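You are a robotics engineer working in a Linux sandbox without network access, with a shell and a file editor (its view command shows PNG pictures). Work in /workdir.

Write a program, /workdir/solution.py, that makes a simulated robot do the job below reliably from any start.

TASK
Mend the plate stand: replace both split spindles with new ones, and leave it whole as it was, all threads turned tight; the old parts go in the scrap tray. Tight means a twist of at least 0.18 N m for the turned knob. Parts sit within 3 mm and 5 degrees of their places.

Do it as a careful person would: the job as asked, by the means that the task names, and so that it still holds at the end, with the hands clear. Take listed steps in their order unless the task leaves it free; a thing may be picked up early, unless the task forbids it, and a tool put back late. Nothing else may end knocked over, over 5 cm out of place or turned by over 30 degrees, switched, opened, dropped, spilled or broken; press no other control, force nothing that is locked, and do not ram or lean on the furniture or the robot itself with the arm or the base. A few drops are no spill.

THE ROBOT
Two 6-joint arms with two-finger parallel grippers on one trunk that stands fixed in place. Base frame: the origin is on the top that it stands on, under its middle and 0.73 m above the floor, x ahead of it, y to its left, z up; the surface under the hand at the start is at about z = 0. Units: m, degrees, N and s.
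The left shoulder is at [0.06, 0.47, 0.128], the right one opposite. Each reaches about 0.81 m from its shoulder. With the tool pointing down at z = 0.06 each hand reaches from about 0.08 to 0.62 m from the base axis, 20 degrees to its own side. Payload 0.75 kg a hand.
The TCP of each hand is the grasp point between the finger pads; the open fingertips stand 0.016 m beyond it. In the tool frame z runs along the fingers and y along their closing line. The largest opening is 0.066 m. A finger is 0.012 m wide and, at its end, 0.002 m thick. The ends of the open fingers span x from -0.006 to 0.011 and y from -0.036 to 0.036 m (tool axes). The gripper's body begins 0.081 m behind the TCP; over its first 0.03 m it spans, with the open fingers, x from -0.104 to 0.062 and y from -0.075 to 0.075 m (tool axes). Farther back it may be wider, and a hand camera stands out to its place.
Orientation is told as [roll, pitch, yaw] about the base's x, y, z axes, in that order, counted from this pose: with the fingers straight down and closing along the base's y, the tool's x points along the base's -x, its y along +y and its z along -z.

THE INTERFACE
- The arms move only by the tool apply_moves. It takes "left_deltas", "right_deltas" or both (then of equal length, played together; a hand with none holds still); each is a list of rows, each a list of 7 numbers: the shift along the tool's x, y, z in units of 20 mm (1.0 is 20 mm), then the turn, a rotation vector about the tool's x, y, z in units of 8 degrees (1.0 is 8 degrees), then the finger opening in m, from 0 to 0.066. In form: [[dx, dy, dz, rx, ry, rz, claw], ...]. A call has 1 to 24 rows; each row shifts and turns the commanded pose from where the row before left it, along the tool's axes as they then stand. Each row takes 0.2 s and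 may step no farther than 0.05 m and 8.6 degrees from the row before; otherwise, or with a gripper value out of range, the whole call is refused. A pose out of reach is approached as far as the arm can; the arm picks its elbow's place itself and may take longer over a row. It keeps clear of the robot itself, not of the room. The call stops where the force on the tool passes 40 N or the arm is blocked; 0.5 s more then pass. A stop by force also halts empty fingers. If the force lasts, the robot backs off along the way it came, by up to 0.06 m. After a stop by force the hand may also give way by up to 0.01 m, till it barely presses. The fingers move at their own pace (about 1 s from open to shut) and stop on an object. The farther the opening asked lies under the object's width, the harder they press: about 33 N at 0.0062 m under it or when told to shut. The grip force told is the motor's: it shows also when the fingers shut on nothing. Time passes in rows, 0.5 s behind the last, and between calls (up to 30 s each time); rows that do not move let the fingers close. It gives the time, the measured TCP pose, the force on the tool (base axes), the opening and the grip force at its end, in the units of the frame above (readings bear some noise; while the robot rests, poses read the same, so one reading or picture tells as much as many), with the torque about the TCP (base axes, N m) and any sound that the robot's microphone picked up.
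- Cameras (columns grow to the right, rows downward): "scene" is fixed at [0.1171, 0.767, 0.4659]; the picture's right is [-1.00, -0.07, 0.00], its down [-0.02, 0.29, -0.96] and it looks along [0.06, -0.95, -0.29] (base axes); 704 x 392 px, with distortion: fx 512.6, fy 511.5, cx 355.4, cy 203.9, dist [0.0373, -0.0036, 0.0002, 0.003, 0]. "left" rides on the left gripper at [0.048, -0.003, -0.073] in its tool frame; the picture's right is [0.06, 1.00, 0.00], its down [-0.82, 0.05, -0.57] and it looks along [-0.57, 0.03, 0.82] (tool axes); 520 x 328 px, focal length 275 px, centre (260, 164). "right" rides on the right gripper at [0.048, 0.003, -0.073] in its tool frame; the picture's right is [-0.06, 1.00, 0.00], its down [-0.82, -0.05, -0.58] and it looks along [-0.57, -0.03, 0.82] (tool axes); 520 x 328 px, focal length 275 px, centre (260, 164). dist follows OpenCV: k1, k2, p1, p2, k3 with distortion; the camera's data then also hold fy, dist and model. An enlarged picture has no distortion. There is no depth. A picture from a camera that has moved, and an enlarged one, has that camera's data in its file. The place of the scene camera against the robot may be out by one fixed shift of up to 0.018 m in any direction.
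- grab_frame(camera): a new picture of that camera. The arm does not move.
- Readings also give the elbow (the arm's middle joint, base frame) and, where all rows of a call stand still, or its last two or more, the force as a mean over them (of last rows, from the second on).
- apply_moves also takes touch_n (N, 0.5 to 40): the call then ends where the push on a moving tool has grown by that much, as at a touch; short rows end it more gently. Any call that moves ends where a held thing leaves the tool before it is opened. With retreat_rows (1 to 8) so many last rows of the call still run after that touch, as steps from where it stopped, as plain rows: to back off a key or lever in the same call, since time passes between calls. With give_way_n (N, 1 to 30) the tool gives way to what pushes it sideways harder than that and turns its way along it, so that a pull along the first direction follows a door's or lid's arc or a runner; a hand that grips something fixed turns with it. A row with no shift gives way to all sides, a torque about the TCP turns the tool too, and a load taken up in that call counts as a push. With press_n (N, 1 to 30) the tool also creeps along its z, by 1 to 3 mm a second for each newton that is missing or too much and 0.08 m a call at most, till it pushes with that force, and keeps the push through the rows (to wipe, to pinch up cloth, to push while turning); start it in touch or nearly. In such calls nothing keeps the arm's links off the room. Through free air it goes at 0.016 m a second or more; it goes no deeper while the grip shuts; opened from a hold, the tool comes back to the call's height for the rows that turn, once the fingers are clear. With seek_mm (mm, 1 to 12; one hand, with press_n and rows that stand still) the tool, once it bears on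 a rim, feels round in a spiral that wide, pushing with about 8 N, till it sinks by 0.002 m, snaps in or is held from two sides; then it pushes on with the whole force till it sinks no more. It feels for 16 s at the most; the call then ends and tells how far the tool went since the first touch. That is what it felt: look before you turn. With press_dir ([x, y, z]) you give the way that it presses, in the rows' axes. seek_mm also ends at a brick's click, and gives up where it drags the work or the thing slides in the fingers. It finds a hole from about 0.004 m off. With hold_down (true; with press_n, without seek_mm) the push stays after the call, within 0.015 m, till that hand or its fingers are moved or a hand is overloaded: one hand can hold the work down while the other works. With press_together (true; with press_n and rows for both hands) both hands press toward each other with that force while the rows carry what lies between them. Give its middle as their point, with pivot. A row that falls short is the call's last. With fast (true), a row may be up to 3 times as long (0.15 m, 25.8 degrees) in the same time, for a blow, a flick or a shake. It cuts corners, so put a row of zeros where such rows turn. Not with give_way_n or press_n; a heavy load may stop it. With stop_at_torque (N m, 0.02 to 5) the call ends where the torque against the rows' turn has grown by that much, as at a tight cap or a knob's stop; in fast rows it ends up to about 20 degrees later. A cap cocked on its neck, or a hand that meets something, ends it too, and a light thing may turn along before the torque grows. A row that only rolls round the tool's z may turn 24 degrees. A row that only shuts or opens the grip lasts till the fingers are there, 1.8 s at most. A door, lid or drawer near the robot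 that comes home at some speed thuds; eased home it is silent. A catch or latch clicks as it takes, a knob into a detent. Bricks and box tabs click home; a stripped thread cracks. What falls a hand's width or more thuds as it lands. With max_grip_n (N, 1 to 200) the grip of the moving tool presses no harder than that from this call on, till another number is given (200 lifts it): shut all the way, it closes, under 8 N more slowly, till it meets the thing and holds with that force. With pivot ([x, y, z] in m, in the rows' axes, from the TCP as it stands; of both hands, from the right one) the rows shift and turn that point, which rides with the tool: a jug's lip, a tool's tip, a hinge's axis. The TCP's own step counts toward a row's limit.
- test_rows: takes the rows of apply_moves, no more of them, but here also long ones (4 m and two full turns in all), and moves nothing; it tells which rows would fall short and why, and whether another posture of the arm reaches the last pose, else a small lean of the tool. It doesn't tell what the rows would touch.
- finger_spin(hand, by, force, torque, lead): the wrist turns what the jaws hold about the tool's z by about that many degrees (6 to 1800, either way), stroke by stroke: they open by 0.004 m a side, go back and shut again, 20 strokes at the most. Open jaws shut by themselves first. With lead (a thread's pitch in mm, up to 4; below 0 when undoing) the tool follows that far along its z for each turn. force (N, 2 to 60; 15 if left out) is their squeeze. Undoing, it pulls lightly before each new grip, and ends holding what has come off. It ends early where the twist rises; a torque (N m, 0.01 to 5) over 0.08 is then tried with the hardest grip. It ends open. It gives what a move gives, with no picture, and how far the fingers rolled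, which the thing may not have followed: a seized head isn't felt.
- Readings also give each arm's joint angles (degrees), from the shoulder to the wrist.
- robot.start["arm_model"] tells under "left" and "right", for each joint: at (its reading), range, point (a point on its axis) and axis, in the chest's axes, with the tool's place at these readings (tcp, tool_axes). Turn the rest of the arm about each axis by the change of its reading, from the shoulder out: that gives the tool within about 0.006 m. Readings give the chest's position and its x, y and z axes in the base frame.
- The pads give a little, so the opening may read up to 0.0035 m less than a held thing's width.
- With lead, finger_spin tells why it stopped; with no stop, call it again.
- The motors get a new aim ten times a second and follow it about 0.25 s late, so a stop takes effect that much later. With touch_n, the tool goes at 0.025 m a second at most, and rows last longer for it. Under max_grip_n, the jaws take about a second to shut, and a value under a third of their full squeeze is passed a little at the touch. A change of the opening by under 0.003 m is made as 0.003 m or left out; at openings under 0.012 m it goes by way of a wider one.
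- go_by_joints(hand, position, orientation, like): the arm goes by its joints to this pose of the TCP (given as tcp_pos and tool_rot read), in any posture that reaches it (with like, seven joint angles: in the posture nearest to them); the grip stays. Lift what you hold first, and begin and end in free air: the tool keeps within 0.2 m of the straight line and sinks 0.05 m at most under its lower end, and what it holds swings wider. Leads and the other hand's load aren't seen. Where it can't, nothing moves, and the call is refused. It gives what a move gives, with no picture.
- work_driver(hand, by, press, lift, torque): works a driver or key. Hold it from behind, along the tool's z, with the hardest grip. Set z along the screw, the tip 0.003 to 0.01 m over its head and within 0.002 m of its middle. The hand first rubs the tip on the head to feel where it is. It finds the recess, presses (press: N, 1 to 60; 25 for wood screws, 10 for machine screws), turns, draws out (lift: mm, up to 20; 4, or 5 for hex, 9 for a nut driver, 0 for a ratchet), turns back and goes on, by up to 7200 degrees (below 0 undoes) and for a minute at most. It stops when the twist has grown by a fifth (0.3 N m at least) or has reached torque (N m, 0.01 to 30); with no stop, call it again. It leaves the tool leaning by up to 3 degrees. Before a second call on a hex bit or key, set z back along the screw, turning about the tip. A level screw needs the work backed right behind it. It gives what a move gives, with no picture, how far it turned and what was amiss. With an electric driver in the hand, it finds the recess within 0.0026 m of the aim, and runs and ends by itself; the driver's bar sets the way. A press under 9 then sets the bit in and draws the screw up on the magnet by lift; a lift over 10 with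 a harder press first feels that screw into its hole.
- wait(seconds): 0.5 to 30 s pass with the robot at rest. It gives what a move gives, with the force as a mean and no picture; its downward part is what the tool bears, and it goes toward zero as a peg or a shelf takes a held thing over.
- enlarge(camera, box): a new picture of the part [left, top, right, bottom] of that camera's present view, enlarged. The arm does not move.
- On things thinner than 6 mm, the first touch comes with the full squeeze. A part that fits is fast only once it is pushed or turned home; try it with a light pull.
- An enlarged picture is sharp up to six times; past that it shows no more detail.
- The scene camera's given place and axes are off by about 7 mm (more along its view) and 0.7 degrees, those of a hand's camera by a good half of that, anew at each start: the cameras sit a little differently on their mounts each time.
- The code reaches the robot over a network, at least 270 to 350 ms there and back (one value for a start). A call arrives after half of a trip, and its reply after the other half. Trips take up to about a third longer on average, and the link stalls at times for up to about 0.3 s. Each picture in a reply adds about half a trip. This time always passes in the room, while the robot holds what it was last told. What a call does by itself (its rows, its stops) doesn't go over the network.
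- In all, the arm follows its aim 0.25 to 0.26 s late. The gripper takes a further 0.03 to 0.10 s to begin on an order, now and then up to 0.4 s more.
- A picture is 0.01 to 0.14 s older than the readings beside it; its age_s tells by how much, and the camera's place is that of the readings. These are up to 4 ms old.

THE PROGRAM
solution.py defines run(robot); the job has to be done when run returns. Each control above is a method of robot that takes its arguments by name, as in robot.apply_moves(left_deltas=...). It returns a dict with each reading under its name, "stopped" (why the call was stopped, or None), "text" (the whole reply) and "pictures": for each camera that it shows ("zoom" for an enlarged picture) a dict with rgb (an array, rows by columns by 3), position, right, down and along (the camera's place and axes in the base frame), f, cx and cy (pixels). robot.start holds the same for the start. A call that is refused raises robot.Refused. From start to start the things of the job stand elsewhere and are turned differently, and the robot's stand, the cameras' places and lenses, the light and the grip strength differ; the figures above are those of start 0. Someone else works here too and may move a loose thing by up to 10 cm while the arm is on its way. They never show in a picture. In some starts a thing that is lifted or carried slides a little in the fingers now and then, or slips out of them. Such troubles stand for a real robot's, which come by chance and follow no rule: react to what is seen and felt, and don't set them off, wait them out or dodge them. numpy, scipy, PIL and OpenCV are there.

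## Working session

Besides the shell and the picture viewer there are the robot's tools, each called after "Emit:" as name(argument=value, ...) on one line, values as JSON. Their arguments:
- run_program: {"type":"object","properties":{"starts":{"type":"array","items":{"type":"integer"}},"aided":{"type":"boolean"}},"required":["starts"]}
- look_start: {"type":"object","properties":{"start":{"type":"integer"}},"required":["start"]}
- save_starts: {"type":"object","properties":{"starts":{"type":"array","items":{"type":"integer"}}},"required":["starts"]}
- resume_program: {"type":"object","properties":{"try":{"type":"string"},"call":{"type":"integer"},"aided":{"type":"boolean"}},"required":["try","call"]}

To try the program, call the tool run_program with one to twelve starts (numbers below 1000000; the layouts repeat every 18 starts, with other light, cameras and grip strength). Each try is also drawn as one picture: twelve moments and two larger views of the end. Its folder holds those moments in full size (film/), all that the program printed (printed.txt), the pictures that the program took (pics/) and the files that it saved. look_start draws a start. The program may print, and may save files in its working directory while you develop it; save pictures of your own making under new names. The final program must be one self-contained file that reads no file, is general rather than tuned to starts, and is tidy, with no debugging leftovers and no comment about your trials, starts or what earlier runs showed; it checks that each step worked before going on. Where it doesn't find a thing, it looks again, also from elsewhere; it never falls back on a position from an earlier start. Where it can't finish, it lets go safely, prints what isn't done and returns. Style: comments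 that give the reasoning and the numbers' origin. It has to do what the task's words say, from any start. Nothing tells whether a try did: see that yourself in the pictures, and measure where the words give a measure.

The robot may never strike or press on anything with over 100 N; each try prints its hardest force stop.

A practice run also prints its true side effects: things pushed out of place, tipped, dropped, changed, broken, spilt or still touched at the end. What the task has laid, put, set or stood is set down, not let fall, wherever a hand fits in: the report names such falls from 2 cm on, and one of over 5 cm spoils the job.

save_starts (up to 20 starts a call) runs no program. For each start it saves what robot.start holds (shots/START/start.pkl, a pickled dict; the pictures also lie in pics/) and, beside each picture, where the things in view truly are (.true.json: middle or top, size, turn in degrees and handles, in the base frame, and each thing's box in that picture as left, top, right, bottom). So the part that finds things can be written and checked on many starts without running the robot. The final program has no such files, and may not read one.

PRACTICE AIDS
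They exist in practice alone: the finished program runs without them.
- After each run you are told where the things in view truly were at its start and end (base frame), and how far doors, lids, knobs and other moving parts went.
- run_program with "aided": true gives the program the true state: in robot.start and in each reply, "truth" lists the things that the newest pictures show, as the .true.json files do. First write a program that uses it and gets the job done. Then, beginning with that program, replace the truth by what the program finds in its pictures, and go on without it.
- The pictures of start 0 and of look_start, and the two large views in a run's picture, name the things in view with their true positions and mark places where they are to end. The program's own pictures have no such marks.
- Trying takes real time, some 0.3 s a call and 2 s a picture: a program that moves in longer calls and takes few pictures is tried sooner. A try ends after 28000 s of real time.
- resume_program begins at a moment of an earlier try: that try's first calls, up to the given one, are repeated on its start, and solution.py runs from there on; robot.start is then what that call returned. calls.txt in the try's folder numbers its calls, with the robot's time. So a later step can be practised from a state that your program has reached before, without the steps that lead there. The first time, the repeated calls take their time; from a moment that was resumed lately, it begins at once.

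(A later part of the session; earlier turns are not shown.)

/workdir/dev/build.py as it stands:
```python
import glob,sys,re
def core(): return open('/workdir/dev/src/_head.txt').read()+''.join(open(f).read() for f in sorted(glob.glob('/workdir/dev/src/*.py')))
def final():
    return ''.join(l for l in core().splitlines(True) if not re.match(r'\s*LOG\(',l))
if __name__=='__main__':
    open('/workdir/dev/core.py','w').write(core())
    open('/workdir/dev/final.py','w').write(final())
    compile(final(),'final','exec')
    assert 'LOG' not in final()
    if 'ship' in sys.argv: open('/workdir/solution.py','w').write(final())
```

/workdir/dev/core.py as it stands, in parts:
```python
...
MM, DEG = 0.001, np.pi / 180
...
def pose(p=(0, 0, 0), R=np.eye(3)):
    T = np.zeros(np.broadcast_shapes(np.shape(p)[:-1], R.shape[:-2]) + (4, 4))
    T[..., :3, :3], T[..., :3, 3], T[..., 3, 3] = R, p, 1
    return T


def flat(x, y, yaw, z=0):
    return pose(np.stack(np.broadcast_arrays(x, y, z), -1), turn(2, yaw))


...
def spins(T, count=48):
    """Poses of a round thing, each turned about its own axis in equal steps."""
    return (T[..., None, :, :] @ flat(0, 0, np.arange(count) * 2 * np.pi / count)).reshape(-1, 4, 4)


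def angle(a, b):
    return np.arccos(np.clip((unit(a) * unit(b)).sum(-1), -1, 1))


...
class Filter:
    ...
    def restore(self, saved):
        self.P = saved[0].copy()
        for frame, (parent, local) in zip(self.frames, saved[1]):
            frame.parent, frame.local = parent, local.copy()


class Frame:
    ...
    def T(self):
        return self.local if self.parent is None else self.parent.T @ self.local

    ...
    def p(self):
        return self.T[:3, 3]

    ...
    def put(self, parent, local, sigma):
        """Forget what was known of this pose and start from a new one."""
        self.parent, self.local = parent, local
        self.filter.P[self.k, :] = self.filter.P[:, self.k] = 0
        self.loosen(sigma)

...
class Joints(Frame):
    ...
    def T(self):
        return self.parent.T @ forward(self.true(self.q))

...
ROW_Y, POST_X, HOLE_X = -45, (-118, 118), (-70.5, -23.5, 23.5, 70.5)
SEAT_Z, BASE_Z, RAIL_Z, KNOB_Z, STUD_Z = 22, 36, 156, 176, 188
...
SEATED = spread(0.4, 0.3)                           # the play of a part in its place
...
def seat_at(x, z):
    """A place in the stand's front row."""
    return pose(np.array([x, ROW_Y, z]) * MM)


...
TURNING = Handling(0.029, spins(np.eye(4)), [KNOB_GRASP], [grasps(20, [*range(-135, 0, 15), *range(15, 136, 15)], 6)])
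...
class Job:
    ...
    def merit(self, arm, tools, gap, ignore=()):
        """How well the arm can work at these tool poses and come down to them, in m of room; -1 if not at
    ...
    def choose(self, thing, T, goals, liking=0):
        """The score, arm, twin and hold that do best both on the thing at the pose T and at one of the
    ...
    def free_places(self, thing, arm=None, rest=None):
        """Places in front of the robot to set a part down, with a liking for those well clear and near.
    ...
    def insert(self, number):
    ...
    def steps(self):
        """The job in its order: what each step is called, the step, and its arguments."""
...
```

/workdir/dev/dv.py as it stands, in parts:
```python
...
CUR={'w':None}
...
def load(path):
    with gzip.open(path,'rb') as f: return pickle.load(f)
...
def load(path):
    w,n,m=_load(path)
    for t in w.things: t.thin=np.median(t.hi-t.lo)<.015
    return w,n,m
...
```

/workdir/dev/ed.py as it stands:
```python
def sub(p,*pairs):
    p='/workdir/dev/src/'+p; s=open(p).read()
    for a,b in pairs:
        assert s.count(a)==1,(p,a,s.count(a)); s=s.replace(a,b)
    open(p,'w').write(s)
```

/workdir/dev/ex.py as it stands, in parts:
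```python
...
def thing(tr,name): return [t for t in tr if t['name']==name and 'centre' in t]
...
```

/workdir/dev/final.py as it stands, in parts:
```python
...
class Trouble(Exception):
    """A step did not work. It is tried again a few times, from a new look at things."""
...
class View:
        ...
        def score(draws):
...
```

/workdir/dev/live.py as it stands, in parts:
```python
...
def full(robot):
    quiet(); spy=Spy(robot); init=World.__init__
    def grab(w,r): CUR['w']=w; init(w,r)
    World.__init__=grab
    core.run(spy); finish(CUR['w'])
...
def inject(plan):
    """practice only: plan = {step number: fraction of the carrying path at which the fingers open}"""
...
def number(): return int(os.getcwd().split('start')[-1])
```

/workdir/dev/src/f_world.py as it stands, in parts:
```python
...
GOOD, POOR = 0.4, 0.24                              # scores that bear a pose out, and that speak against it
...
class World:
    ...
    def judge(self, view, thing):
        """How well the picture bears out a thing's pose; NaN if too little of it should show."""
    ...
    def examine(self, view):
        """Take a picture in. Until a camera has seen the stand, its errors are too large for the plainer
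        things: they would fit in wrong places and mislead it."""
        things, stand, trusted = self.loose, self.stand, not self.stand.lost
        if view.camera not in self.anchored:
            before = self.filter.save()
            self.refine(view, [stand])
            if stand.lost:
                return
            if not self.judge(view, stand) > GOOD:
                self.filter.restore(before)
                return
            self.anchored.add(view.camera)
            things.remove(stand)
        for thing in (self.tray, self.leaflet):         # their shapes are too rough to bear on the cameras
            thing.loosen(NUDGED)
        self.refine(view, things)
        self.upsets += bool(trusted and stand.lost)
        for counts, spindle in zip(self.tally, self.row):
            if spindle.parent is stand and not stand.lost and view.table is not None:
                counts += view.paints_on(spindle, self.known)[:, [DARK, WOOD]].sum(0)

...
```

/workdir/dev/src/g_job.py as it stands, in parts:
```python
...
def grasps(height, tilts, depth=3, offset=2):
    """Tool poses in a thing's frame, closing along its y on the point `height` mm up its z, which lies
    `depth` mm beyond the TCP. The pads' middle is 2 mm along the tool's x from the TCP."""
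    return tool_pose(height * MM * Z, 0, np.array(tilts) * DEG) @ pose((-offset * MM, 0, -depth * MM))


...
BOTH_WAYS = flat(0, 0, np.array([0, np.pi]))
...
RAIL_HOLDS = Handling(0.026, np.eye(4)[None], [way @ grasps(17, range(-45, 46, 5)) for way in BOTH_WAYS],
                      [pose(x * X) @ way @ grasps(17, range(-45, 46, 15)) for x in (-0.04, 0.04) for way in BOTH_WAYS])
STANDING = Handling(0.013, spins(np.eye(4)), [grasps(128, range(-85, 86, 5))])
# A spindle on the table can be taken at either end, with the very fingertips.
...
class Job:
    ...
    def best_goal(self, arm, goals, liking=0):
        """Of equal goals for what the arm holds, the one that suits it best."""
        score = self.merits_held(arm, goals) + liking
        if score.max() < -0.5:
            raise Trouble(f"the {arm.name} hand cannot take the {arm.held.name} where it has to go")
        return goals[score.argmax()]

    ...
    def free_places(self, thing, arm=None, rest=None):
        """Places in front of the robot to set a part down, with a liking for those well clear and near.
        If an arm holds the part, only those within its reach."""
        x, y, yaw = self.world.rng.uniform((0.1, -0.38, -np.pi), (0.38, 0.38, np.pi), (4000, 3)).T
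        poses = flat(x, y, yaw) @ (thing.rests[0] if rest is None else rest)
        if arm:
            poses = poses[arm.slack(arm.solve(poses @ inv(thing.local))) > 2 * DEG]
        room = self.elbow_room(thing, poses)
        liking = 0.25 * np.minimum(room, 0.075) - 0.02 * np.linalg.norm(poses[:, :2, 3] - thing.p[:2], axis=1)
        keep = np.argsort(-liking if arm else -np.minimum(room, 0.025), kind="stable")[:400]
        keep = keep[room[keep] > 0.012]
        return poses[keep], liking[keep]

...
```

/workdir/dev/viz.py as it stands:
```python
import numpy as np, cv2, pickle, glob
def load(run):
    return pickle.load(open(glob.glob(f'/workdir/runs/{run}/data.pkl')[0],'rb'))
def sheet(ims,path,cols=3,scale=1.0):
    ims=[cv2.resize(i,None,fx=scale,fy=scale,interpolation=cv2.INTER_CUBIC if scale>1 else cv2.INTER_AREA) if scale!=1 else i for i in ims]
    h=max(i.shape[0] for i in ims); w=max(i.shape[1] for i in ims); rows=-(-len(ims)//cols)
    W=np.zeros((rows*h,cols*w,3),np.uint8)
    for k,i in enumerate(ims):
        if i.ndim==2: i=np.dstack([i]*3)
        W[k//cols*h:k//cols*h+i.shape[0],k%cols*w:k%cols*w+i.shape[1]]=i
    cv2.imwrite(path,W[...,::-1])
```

```bash
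cd /workdir/dev; cat > /tmp/e5.py <<'EOF'
from ed import sub
sub('g_job.py',
('''                      [pose(x * X) @ way @ grasps(17, range(-45, 46, 15)) for x in (-0.04, 0.04) for way in BOTH_WAYS])
''','''                      [way @ pose(x * MM * X) @ grasps(17, range(-45, 46, 15))
                       for x in (-70, -35, 35, 70) for way in BOTH_WAYS])
'''),
('''        """Places in front of the robot to set a part down, with a liking for those well clear and near.
        If an arm holds the part, only those within its reach."""
''','''        """Places in front of the robot to set a part down, with a liking for those that are well clear, near,
        and not at the inner edge of the arms' reach. If an arm holds the part, only those that it gets to."""
'''),
('''        liking = 0.25 * np.minimum(room, 0.075) - 0.02 * np.linalg.norm(poses[:, :2, 3] - thing.p[:2], axis=1)
''','''        liking = 0.25 * np.minimum(room, 0.075) - 0.02 * np.linalg.norm(poses[:, :2, 3] - thing.p[:2], axis=1)
        liking -= 0.1 * np.maximum(0, 0.2 - poses[:, 0, 3])
'''),
)
EOF
PYTHONPATH=. python3 /tmp/e5.py; python3 build.py
export OPENBLAS_NUM_THREADS=1; (timeout 560 python3 t61.py 0 lying 0 1 2 3 5 7  > /tmp/a 2>&1 &  timeout 560 python3 t61.py 1 rail 7 7 7 5 5 8 9 11 14 16 > /tmp/b 2>&1; wait); cat /tmp/a /tmp/b | cut -c1-530
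```

```text
layout 0 [array([327., 192.]), array([ 201., -125.]), array([ 378., -378.])]
    [309. 123.] FAIL no hand can take the knob where it has to go room 12 14s;    [ 293. -114.] FAIL no hand can take the knob where it has to go room 17 11s;    [287. 112.] FAIL no hand can take the knob where it has to go room 17 14s;    [ 290. -101.] FAIL no hand can take the knob where it has to go room 17 14s;    [386. 175.] ok2 l 0 0 16s;    [232. -36.] ok1 r 0 0 9s;
layout 1 [array([213., 303.]), array([ 358., -292.]), array([ 343., -372.])]
    [175. 369.] ok1 l 0 0 7s;    [ 328. -362.] ok1 r 0 0 7s;    [286. 351.] ok2 l 0 0 14s;    [ 366. -367.] ok1 r 0 0 8s;    [121. 278.] ok1 l 0 0 8s;    [ 291. -243.] ok2 r 0 0 14s;
layout 2 [array([247., 198.]), array([ 324., -354.]), array([353., 283.])]
    [316. 194.] ok2 l 0 0 16s;    [ 314. -259.] ok2 r 0 0 13s;    [200. 245.] ok2 l 0 0 16s;    [ 377. -399.] ok2 r 0 0 14s;    [182. 219.] ok1 l 0 0 10s;    [ 281. -411.] ok2 r 0 0 13s;
layout 3 [array([210., 246.]), array([ 366., -354.]), array([360., 256.])]
    [227. 342.] ok2 l 0 0 13s;    [ 289. -381.] ok1 r 0 0 6s;    [123. 267.] ok2 l 0 0 11s;    [ 434. -394.] FAIL no hand can take the knob where it has to go room 21 10s;    [147. 200.] ok1 l 0 0 9s;    [ 411. -420.] FAIL no hand can take the knob where it has to go room 53 9s;
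layout 5 [array([374., 341.]), array([274., 378.]), array([ 304., -132.])]
    [458. 383.] ok1 l 0 0 6s;    [217. 430.] ok2 l 0 0 11s;    [325. 291.] FAIL no hand can take the knob where it has to go room 13 10s;    [343. 373.] FAIL no hand can take the knob where it has to go room 16 9s;    [338. 416.] ok2 l 0 0 10s;    [341. 330.] FAIL no hand can take the knob where it has to go room 11 10s;
layout 7 [array([247., 207.]), array([ 256., -378.]), array([ 378., -363.])]
    [157. 230.] ok2 l 0 0 16s;    [ 324. -347.] ok1 r 0 0 7s;    [197. 127.] ok1 l 0 0 9s;    [ 164. -350.] ok1 r 0 0 7s;    [313. 169.] ok2 l 0 0 12s;    [ 331. -373.] ok1 r 0 0 7s;
layout 7 [array([247., 207.]), array([ 256., -378.]), array([ 378., -363.])]
    [ 446. -338.] ok0 r 0 2 0s;    [ 446. -399.] ok0 r 0 2 0s;    [ 467. -346.] ok0 r 0 2 0s;    [ 458. -325.] ok0 r 0 2 0s;    [ 434. -427.] ok0 r 0 2 0s;    [ 456. -341.] ok0 r 0 2 0s;
layout 7 [array([247., 207.]), array([ 256., -378.]), array([ 378., -363.])]
    [ 456. -327.] ok0 r 0 2 0s;    [ 427. -411.] ok0 r 0 2 0s;    [ 470. -387.] ok0 r 0 2 0s;    [ 408. -452.] ok0 r 0 2 0s;    [ 437. -334.] ok0 r 0 2 0s;    [ 455. -365.] ok0 r 0 2 0s;
layout 7 [array([247., 207.]), array([ 256., -378.]), array([ 378., -363.])]
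    [ 464. -348.] ok0 r 0 2 0s;    [ 462. -409.] ok0 r 0 2 0s;    [ 434. -391.] ok0 r 0 2 0s;    [ 387. -430.] ok0 r 0 2 0s;    [ 449. -360.] ok0 r 0 2 0s;    [ 441. -306.] ok0 r 0 2 0s;
layout 5 [array([374., 341.]), array([274., 378.]), array([ 304., -132.])]
    [ 335. -213.] ok1 l 30 10 3s;    [ 387. -150.] ok1 l 30 10 3s;    [244. -76.] ok1 l 40 13 2s;    [365. -98.] ok0 l 25 9 1s;    [ 315. -196.] ok1 l 30 10 2s;    [ 251. -209.] ok1 l 30 10 2s;
layout 5 [array([374., 341.]), array([274., 378.]), array([ 304., -132.])]
    [239. -89.] ok1 l 35 8 4s;    [261. -73.] ok1 l 35 8 4s;    [383. -87.] ok0 l 25 9 1s;    [ 352. -201.] ok1 l 30 10 3s;    [ 313. -212.] ok1 l 30 10 3s;    [ 354. -196.] ok1 l 30 10 3s;
layout 8 [array([240., 190.]), array([ 182., -121.]), array([ 306., -355.])]
    [ 345. -422.] ok0 r 0 2 0s;    [ 359. -417.] ok0 r 0 2 0s;    [ 328. -423.] ok0 r 0 2 0s;    [ 397. -390.] ok0 r 0 2 0s;    [ 293. -438.] ok0 r 0 2 0s;    [ 220. -343.] ok0 r 0 2 0s;
layout 9 [array([281., 143.]), array([ 322., -379.]), array([263., 257.])]
    [208. 283.] ok0 l 35 12 0s;    [268. 333.] ok0 l 35 12 0s;    [336. 250.] ok0 l 30 7 0s;    [318. 227.] ok0 l 30 7 0s;    [344. 297.] ok0 l 35 12 0s;    [309. 317.] ok0 l 30 7 0s;
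layout 11 [array([199.,  79.]), array([ 256., -378.]), array([ 379., -366.])]
    [ 355. -447.] ok0 r 5 3 0s;    [ 453. -420.] ok0 r 5 3 0s;    [ 377. -454.] ok0 r 10 5 0s;    [ 441. -356.] ok0 r 5 3 0s;    [ 360. -462.] ok0 r 15 6 0s;    [ 448. -330.] ok0 r 5 3 0s;
layout 14 [array([198., 124.]), array([ 375., -193.]), array([251., 252.])]
    [321. 280.] ok0 l 25 5 0s;    [226. 186.] ok0 l 20 4 0s;    [332. 281.] ok0 l 25 5 0s;    [307. 279.] ok0 l 20 4 0s;    [308. 333.] ok0 l 20 4 0s;    [199. 286.] ok0 l 20 4 0s;
layout 16 [array([200., 176.]), array([ 203., -326.]), array([ 285., -375.])]
    [ 345. -355.] ok0 r 35 12 0s;    [ 317. -432.] ok0 r 35 12 0s;    [ 345. -405.] ok0 r 35 12 0s;    [ 365. -367.] ok0 r 35 12 0s;    [ 341. -402.] ok0 r 35 12 0s;    [ 366. -430.] ok0 r 35 12 0s;
```

```bash
cd /workdir/dev; cat > t62.py <<'EOF'
from dv import *
builtins.LOG=lambda *a:None
w,n,m=load('/workdir/runs/049_start606/fail.gz'); j=m['job']; t=w.knobs[1]; print(t.T)
def test(T):
    t.put(None,T,SEATED); goals=spins(w.stand.T@seat_at(POST_X[1],KNOB_Z))
    s0=j.choose(t,t.T,goals)[0]
    places=j.free_places(t,rest=t.rests[0])[0][:60]; sc=np.array([j.choose(t,T,goals)[0] for T in places]); P1=places[sc>max(sc.max()-.012,s0+.05,-.5)]
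    s1=j.choose(t,t.T,P1)[0]
    places=j.free_places(t,rest=t.rests[1])[0][:60]; sc2=np.array([j.choose(t,T,P1)[0] for T in places]); P2=places[sc2>max(sc2.max()-.012,s1+.05,-.5)]
    s2=j.choose(t,t.T,P2)[0]
    print(s0,len(P1),s1,len(P2),s2); print(P1[:,:2,3].T,P2[:,:2,3].T)
    for a in w.arms: print(a.name,(j.merit(a,t.T@TURNING.twins@TURNING.holds[:,None],.045,[t]).max(1)*1000).round())
test(t.T)
for yaw in(0,1,2,3,4,5): test(flat(.411,-.42,yaw)@t.rests[1])
EOF
export OPENBLAS_NUM_THREADS=1; python3 t62.py
```

```text
[[ 0.   -0.57  0.82  0.31]
 [ 0.    0.82  0.57 -0.4 ]
 [-1.    0.    0.    0.01]
 [ 0.    0.    0.    1.  ]]
-0.08768798170575512 9 -1.2516405054940885 6 -0.08790066141715247
[[ 0.33  0.37  0.36  0.38  0.36  0.24  0.19  0.31  0.36]
 [-0.38 -0.06 -0.1  -0.14 -0.17 -0.36 -0.37 -0.37 -0.36]] [[ 0.32  0.26  0.27  0.39  0.37  0.36]
 [-0.36 -0.37 -0.39 -0.39 -0.33 -0.13]]
left [-1000. -1000. -1000. -1000. -1000. -1000. -1000. -1000. -1000. -1000. -1000. -1000. -1000. -1000. -1000. -1000. -1000. -1000. -1000.]
right [-1000. -1000.    11.    13.    13.    10.    10. -1000. -1000. -1000. -1000. -1000. -1000. -1000.     9.    13.    12.    10.    12.]Traceback (most recent call last):
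  File "/workdir/dev/t62.py", line 14, in <module>
    for yaw in(0,1,2,3,4,5): test(flat(.411,-.42,yaw)@t.rests[1])
                             ~~~~^^^^^^^^^^^^^^^^^^^^^^^^^^^^^^^^
  File "/workdir/dev/t62.py", line 10, in test
    s2=j.choose(t,t.T,P2)[0]
       ~~~~~~~~^^^^^^^^^^
  File "/workdir/dev/core.py", line 1503, in choose
    there[able] = (self.merit(arm, goals @ how.holds[able, None], how.gap, [thing]) + liking).max(1)
                  ~~~~~~~~~~~~~~~~~~~~~~~~~~~~~~~~~~~~~~~~~~~~~~~~~~~~~~~~~~~~~~~~~~~~~~~~~~~~~~~^^^
    return umr_maximum(a, axis, None, out, keepdims, initial, where)
ValueError: zero-size array to reduction operation maximum which has no identity
```

```bash
cd /workdir; cat dev/lands.py | head -30; for s in 601 602 603 604 605 606 607 608 609 610 611; do echo -n "$s: "; awk '/STEP/{if(n)printf "%d/%d ",n,p; n=0;p=0} / land /{n++} / push /{p++} / tight /{t=t" "$NF} END{print n"/"p, t}' runs/049_start$s/log.txt; done; grep -h "held up\|refused\|stopped\|short" runs/049_start6*/log.txt | cut -c1-200 | grep -v "stop_at_torque" | head -20
```

```text
import sys,glob,re
for d in sorted(glob.glob(f'/workdir/runs/{sys.argv[1]}*')):
    out=[];cur=None
    for l in open(d+'/log.txt'):
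        m=re.match(r'#\d+ STEP (.*)',l)
        if m: cur=['']; out.append(cur)
        if cur is None: continue
        if ' land ' in l: cur[0]+='L'
        if ' push ' in l: cur[0]+='S' if 'True' in l else 'p'
        if ' vantage ' in l: cur[0]+='v'
        if 'TROUBLE' in l: cur[0]+='!'
        m=re.search(r' tight (\S+) \[(.*)\]',l)
        if m: r=[float(x) for x in m.group(2).split()]; cur[0]+=f' {float(m.group(1)):.2f}/{len(r)}/{sum(r[-3:])/3:.2f}'
    print(d[-3:],' | '.join(c[0] for c in out if c[0]))
601: 8/1 1/1 1/5 1/0 1/0 0/0  0.35] 0.31]
602: 2/2 1/2 1/5 1/0 1/0 0/0  0.35] 0.33]
603: 2/1 1/2 1/3 1/0 1/0 0/0  0.46] 0.36]
604: 1/1 1/3 1/4 1/0 1/0 0/0  0.41] 0.25]
605: 1/1 1/1 1/3 1/0 1/0 0/0  0.36] 0.39]
606: 2/1 1/1 1/4 2/0 0/0  0.45]
607: 1/1 1/1 1/5 2/0 1/1 0/0  0.54] ]
608: 2/1 1/1 1/4 1/0 0/0  0.43]
609: 1/2 1/1 1/4 2/0 1/0 0/0  0.39] 0.28]
610: 4/1 1/1 1/6 2/0 1/0 0/0  0.39] 0.32]
611: 1/1 1/1 1/4 1/0 1/0 0/0  0.47] 0.33]
   #346 764.2 right  [0.3449, -0.3753, 0.0596] F [3.5, 0.2, 0.2] [0.03, 0.08, 0.03] gap 0.0 17.0 ['stopped in row 8 (right hand): the held thing left the tool; the commanded pose is now the measured o
```

```bash
cd /workdir; grep -v '^ *File\|^Traceback\|^    ' runs/049_start607/log.txt | sed -n '/STEP put the top rail back/,/DID 9/p' | cut -c1-200; echo;  grep -v '^ *File\|^Traceback\|^    ' runs/049_start610/log.txt | sed -n '/STEP put the first new/,/DID 9/p' | cut -c1-160
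```

```text
#331 STEP put the top rail back
   #346 764.2 right  [0.3449, -0.3753, 0.0596] F [3.5, 0.2, 0.2] [0.03, 0.08, 0.03] gap 0.0 17.0 ['stopped in row 8 (right hand): the held thing left the tool; the commanded pose is now the measured o
#346 TROUBLE replace_rail the top rail slipped out of the right hand
core.Slipped: the top rail slipped out of the right hand
#356 reconsider top rail True [0.74 0.22 0.14] 0.041
#357 reconsider top rail True [0.7  0.67 0.66 0.35 0.09 0.07] 0.001
#375 vantage 200 3.528 [-0.91 -0.23 -0.36] 0.871
#380 side 0.823
#385 land 0 [-0.04  0.07 35.72  0.14  0.05 34.58] [-0.13  0.12 31.58  0.09  0.09 30.87]
#386 down [-0.06  0.67 27.96  0.18  0.64 27.64]
#388 side 0.777
#389 seen [-0.18  0.4  27.42  0.47  0.32 27.81]
#392 side 0.803
#393 push [-0.72  0.32 20.17 -0.55  0.3  20.4 ] False
#396 side 0.775
#397 push [-0.87  0.2  18.53 -0.99  0.24 14.76] True
#406 side 0.808
#407 push [-0.78  0.92 12.03 -0.66  0.91 10.76] False
#410 side 0.803
#411 push [-0.68  0.54  5.45 -0.51  0.52  4.4 ] False
#414 side 0.768
#415 push [-0.76  0.26  0.02 -0.45  0.22 -0.1 ] False
#417 DID 9 replace_rail 153  stand 10/1 | knob 9/0 | knob 12/15 | p tray 15/1 |  block 9/1 | eaflet 14/1

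#280 STEP put the first new spindle in
#289 reconsider plate stand False [0.39 0.38 0.37 0.37 0.07 0.02] 0.0
#297 reconsider knob False [0.46 0.46 0.39] 0.001
#298 vantage 200 3.495 [-0.93  0.33 -0.18] 0.974
#303 side 0.674
#313 land 0 [ 0.89  0.04 17.2 ] [-0.47 -1.7  15.39]
#314 down [ 0.63 -5.18 13.9 ]
#318 side 0.71
#328 land 1 [-0.62  0.63 16.77] [ 0.76 -0.42 15.24]
#329 down [ 0.71 -2.77 14.11]
#331 vantage 200 3.109 [-0.23  0.9  -0.36] 0.407
#337 side 0.514
#347 land 2 [ 0.68 -0.84 15.94] [ 0.09  1.37 13.5 ]
#348 down [ 0.75 -3.79 13.6 ]
#352 side 0.458
#362 land 3 [-0.36  1.24 15.  ] [ 0.77 -0.77 13.81]
#363 down [0.79 0.04 9.39]
#365 side 0.488
#366 seen [0.3  0.59 9.31]
#369 side 0.491
#370 push [-0.22  3.83  1.87] False
#372 DID 7 insert 146  stand 2/-0 | p rail 2/-0 | knob 2/12 | knob 1/14 | p tray 2/-1 |  block 3/-1 | eaflet 2/-0
#372 STEP put the second new spindle in
#396 vantage 200 3.534 [ 0.34 -0.92 -0.2 ] 0.9
#401 side 0.535
#411 land 0 [ 0.29  1.67 16.42] [ 1.19 -0.59 13.06]
#412 down [-0.17  0.63  8.39]
#414 side 0.488
#415 seen [-0.74  0.85  7.69]
#418 side 0.472
#419 push [-0.51  0.55 -0.35] False
#421 DID 8 insert 93  stand 2/-0 | p rail 2/-0 | knob 2/12 | knob 1/14 | p tray 3/-2 |  block 3/-0 | eaflet 3/-0
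#421 STEP put the top rail back
#443 vantage 200 3.59 [-0.9  -0.41 -0.15] 0.877
#448 side 0.514
#451 land 0 [-0.2  -0.03 34.55  0.03 -0.05 34.51] [-0.9   0.88 31.44 -0.6   0.87 30.51]
#452 down [-1.23  1.44 27.31  0.06  1.37 27.5 ]
#454 side 0.536
#455 seen [-1.58  0.61 25.84 -0.09  0.53 27.41]
#458 side 0.653
#459 push [-1.28  0.5  19.56 -0.09  0.44 20.95] False
#462 side 0.618
#463 push [-1.56  2.17 19.71  0.44  2.06 20.83] True
#472 side 0.709
#473 push [-0.94  1.37 15.71  0.07  1.32 18.03] False
#476 side 0.754
#477 push [-2.4   0.52 12.45 -0.19  0.39 13.45] False
#480 side 0.728
#481 push [-1.91  0.59  6.31 -0.12  0.48  7.19] False
#484 side 0.778
#485 push [-1.46  1.08  1.29  0.01  0.99  1.31] False
#487 DID 9 replace_rail 108  stand 2/0 | knob 2/12 | knob 1/14 | p tray 3/-2 |  block 3/0 | eaflet 3/-0
```

```bash
cd /workdir; python3 dev/lands.py 049 2>&1 | tail -12; grep -v '^ *File\|^Traceback\|^    ' runs/049_start601/log.txt | sed -n '/STEP put the first new/,/DID 7/p' | cut -c1-160;  grep -v '^ *File\|^Traceback\|^    ' runs/049_start607/log.txt | sed -n '/STEP screw the second/,/DID 11/p' | cut -c1-200
```

```text
600 !!!!!!
601 vLLvLLvLLLvLp | vLp | !vLppppS | vL 0.09/3/0.35 | vL 0.09/6/0.28
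602 ! | vLLpp | vLpS | vLppppp | vL 0.09/3/0.29 | vL 0.11/3/0.27
603 vLLp | vLpp | vLppp | !vL 0.08/5/0.32 | vL 0.06/4/0.32
604 ! | vLp | vLppS | !vLpppS | vL 0.10/3/0.36 | vL 0.10/3/0.28
605 !vLp | vLp | vLppp | vL 0.10/4/0.29 | vL 0.09/4/0.35
606 ! | vLLp | vLp | vLpppp | vLL 0.09/3/0.36 | !!!!!!
607 vLp | vLp | !vLpSppp | vLL 0.07/5/0.41 | vLS 0.08/3/0.34
608 vLLp | vLp | vLpppp | vL 0.10/3/0.29 | !!!!!!
609 vLpS | vLp | vLpppp | vLL 0.11/3/0.29 | vL 0.08/3/0.28
610 vLLvLLp | vLp | vLpSpppp | vLL 0.10/3/0.29 | vL 0.09/5/0.28
611 vLp | vLp | vLpppp | vL 0.08/2/0.28 | !vL 0.13/4/0.27
#249 STEP put the first new spindle in
#266 vantage 200 3.361 [ 0.24  0.95 -0.18] 0.373
#271 side 0.5
#281 land 0 [-0.1  -0.4  16.42] [ 0.13 -1.08 14.5 ]
#282 down [ 0.83 -4.99 14.57]
#286 side 0.494
#290 land 1 [ 0.23 -0.04 16.86] [-0.88 -1.34 15.73]
#291 down [ 0.93 -4.93 14.8 ]
#293 vantage 200 3.127 [-0.52  0.84 -0.14] 0.394
#298 reconsider spindle block False [0.31 0.31 0.31 0.04 0.02 0.01] 0.0
#298 side 0.636
#301 land 2 [ 0.3   0.7  16.82] [ 2.76 -1.71 16.  ]
#302 down [ 1.73 -0.96 14.88]
#306 side 0.691
#316 land 3 [ 0.08  1.54 16.62] [-0.46  1.39 15.  ]
#317 down [ 0.36 -1.9  14.66]
#319 vantage 200 2.866 [-0.66  0.31 -0.68] 0.602
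#324 side 0.625
#332 land 4 [-1.02  0.88 16.74] [-1.37 -0.09 14.54]
#333 down [-0.15 -3.25 14.35]
#337 side 0.664
#343 land 5 [ 1.03  0.85 16.03] [ 0.14  0.18 14.32]
#344 down [ 1.17 -3.93 14.23]
#348 side 0.656
#354 land 6 [-0.44  2.69 16.2 ] [-0.19  1.62 14.7 ]
#355 down [ 0.94 -1.   14.41]
#357 vantage 200 2.646 [ 0.22  0.48 -0.85] 0.29
#361 side 0.414
#371 land 7 [-0.05  0.81 17.07] [ 0.05  1.61 12.58]
#372 down [0.33 1.83 8.18]
#374 side 0.45
#375 seen [0.79 1.26 7.75]
#378 side 0.435
#379 push [0.73 1.72 0.22] False
#381 DID 7 insert 210  stand 5/-0 | p rail 5/-1 | knob 6/3 | knob 4/2 | p tray 5/0 |  block 6/-1 | eaflet 3/0
#545 STEP screw the second knob on tight
#567 vantage 200 3.525 [-0.54 -0.81 -0.24] 0.547
#572 side 0.634
#575 land 0 [-0.36 -0.19 15.32] [ 0.65  0.49 11.01]
#576 down [0.58 1.05 8.01]
#578 side 0.634
#579 seen [ 0.27 -0.18  8.66]
#582 side 0.522
#583 push [ 0.68 -0.28  6.72] True
#588 regrip 5.668 [ 0.4  -0.49 -2.43] -0.06
#596 regrip 4.88 [1.17 0.03 0.29] -0.07
#603 regrip 4.135 [ 0.84 -0.29 -0.32] -0.04
#609 regrip 3.426 [ 0.5  -0.03 -0.56] -0.03
#615 regrip 2.727 [ 0.19 -0.26 -0.94] -0.07
#621 regrip 1.958 [ 0.09 -0.67 -1.42] -0.05
#628 regrip 1.195 [ 0.97  0.17 -1.32] -0.08
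#634 regrip 0.453 [ 0.37 -0.05 -1.51] -0.08
   #637 1303.2 right {'stop_at_torque': 0.12} [0.181, -0.1567, 0.1985] F [0.3, 0.6, -1.0] [0.0, 0.12, -0.35] gap 0.0266 32.8 ['stopped in row 3 (right hand): the torque grew by the amount asked; the c
#640 regrip 0.418 [ 0.28  0.64 -1.63] -0.05
#644 twist 0.07
#645 twist 0.09
#646 twist 0.08
#647 twist 0.07
#648 twist 0.08
#649 twist 0.07
#652 twist 0.37
#653 twist 0.41
#654 twist 0.48
#654 tight 0.078 [0.29 0.33 0.4 ]
#658 DID 11 screw_on 220  stand 11/1 | p tray 11/0 |  block 9/0 | eaflet 12/-0
```

```bash
cd /workdir/dev; PYTHONPATH=. python3 - <<'EOF'
from ed import sub
sub('g_job.py',('''            there[able] = (self.merit(arm, goals @ how.holds[able, None], how.gap, [thing]) + liking).max(1)
''','''            there[able] = (self.merit(arm, goals @ how.holds[able, None], how.gap, [thing]) + liking).max(1, initial=-1)
'''),('''        if score.max() < -0.5:
            raise Trouble(f"the {arm.name} hand cannot take''','''        if score.max(initial=-1) < -0.5:
            raise Trouble(f"the {arm.name} hand cannot take'''))
EOF
python3 build.py; awk 'length>120{print FNR": "$0}' final.py; export OPENBLAS_NUM_THREADS=1; time (timeout 570 python3 replay.py 0 0 > /tmp/a 2>&1 & timeout 570 python3 replay.py 1 0 > /tmp/b 2>&1; wait); cat /tmp/a /tmp/b | sort
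```

```text
042_start301 s-7STB l50TB s60T r50 l49 r65 l60 l58 | 2/0.3 3/0.5
042_start302 s18STB l48TB s55 r61 l38 rnan r57 r52 | 2/0.9 3/0.3
043_start303 s2STB l44TB s40 r-3 l51 r-2 r50 r43 | 1/0.4 1/0.4
043_start304 s29STB l44TB s49 r58 l52 r37 r54 r57 | 3/0.3 4/0.3
043_start305 s50STB l44TB s55 r55 l51 r55 r62 r63 | 3/0.4 1/0.3
043_start306 s-3STB l53TB s54 r50 l49 r44 l60 l58 | 2/0.3 3/0.1
043_start307 s2STB l50TB s49 r49 l43 r60 r64 r67 | 6/0.8 7/0.6
043_start308 s-5STB l54TB s43 r50 l52 r52 l44 s44 l58 l55 | 5/0.7 11/0.9
043_start309 s-0STB l44TB s47T r55T l47 r55 r64 r52 | 2/0.2 3/0.4
043_start310 s3STB l61TB s53 r46 l47 r51 l60 l60 | 6/0.4 6/0.7
043_start311 s-STB l-27STB s25STB r51TB l46B r40 l55 l52 | 3/0.1 3/0.1
043_start312 s-STB l-9STB s42TB r64 l47 r42 l49 l50 | 3/0.9 5/0.3
043_start313 s-STB l-25STB s47TB r-3TB l51TB r48 l54 l57 | 1/0.2 4/0.8
043_start314 s-STB l8STB s-7STB r49TB l56 r54 l49 s-4 l61 l57 | 3/0.3 2/0.5
046_start420 s-10STB l54TB s44B r53 l52 r60 l45 s44 r51 l61 l57 | 2/0.2 2/0.0
046_start421 s25STB l49TB s52 r49 l37 r48 l54 l54 | 4/0.3 6/0.7
046_start422 s-STB l10STB s5STB r46TB l47TB r53 l43 s1 r47 l57 l56 | 4/0.3 4/0.3
046_start423 s-STB l-2STB s-3STB r53TB l45 r58 l62 l64 | 2/0.7 4/0.6
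046_start424 s-13STB l46TB s44T r40 l42 r53 l48 l49 | 1/0.5 4/0.5
046_start425 s13STB l40TB s50 r54 l41 r53 l47 l47 | 4/0.2 5/0.3
048_start501 s-STB l8STB s2STB r45TB l47TB r54T r65T r56T | 6/0.6 7/0.4
048_start503 s-STB l-8STB s-7STB r55TB l47 r51 r57 r53 | 2/0.5 2/0.3
049_start600 s-STB l-3STB s-3STB r64TB l44T r58T l54 s-1 r45 l60 l50 | 54/6.4 9/0.8
049_start601 s9STB l55TB s50 r43 l53 r43 l58 l63 | 2/0.3 4/0.6
049_start602 s-STB l-3STB s-1STB r48TB l42B r46 lnan s-2 r48 l53 l64 l59 | 4/0.4 3/0.3
049_start603 s7STB l47TB s45T r50 l59 r62 l64 l63 | 8/0.2 7/0.3
049_start604 s4STB l53TB s57 r53 l42 r47 l48 l47 | 4/0.9 7/1.0
049_start605 s-STB l1STB s-3STB r57TB l48B r49 l50 l51 | 5/0.9 4/0.5
049_start606 s-1STB l52TB s42T r54 l55 r47 l53 l63 | 3/0.2 3/0.3
049_start607 s-24STB l54TB s49 r43 l50 r52 l62 l62 | 2/0.2 2/0.4
049_start608 s17STB l42TB s50B r53 l49 r56 r59 r53 | 5/0.4 4/0.6
049_start609 s5STB l46TB s49B r62 l53 r46 r54 r52 | 3/0.3 3/0.2
049_start610 s9STB l48TB s48T r55 l58 r66 r57 r66 | 3/0.4 2/0.3
049_start611 s-STB l1STB s17STB r51TB l47TB r54B r59B r58B | 4/0.6 4/0.4
real	8m40.692s
user	14m48.779s
sys	1m26.009s
```

```bash
cd /workdir/dev; PYTHONPATH=. python3 - <<'EOF'
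from ed import sub
sub('f_world.py',('''            if not self.judge(view, stand) > GOOD:
                self.filter.restore(before)
''','''            if not self.judge(view, stand) > (GOOD + POOR) / 2:
                self.filter.restore(before)
'''))
EOF
python3 build.py; cat >> live.py <<'EOF'
def force_relay(steps):
    """practice only: at these steps the first pick of the knob from the table must use a tilted hold"""
    choose=Job.choose; seen={}
    def ch(j,thing,T,goals,liking=0):
        k=CUR.get('k')
        if k in steps and thing in j.world.knobs and np.linalg.norm(seen.setdefault(k,T[:3,3].copy())-T[:3,3])<.02:
            old=TURNING.liking.copy(); TURNING.liking[angle(TURNING.holds[:,:3,2],-Z)<steps[k]*DEG]=-2
            try: return choose(j,thing,T,goals,liking)
            finally: TURNING.liking[:]=old
        return choose(j,thing,T,goals,liking)
    Job.choose=ch
def force_unlearn(steps):
    pers=Job.persist
    def persist(j,step,*a):
        if [(s[1],s[2:]) for s in j.steps()].index((step,a)) in steps: j.world.upsets=2
        pers(j,step,*a)
    Job.persist=persist
EOF
cd ..; cat > solution.py <<'EOF'
import sys; sys.path.insert(0,'/workdir/dev')
import live
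PLANS={606:{11:0.2},612:{10:0.25},613:{1:0.8,11:0.25},614:{9:0.3}}
RELAY={608:{11:25},615:{10:10,11:40},616:{10:40,11:25}}
UNLEARN={617:[3],618:[7]}
def run(robot):
    n=live.number(); live.inject(PLANS.get(n,{})); live.force_relay(RELAY.get(n,{})); live.force_unlearn(UNLEARN.get(n,[])); live.full(robot)
EOF
cp -r dev/src dev/src_v3
```

```text
(no output)
```

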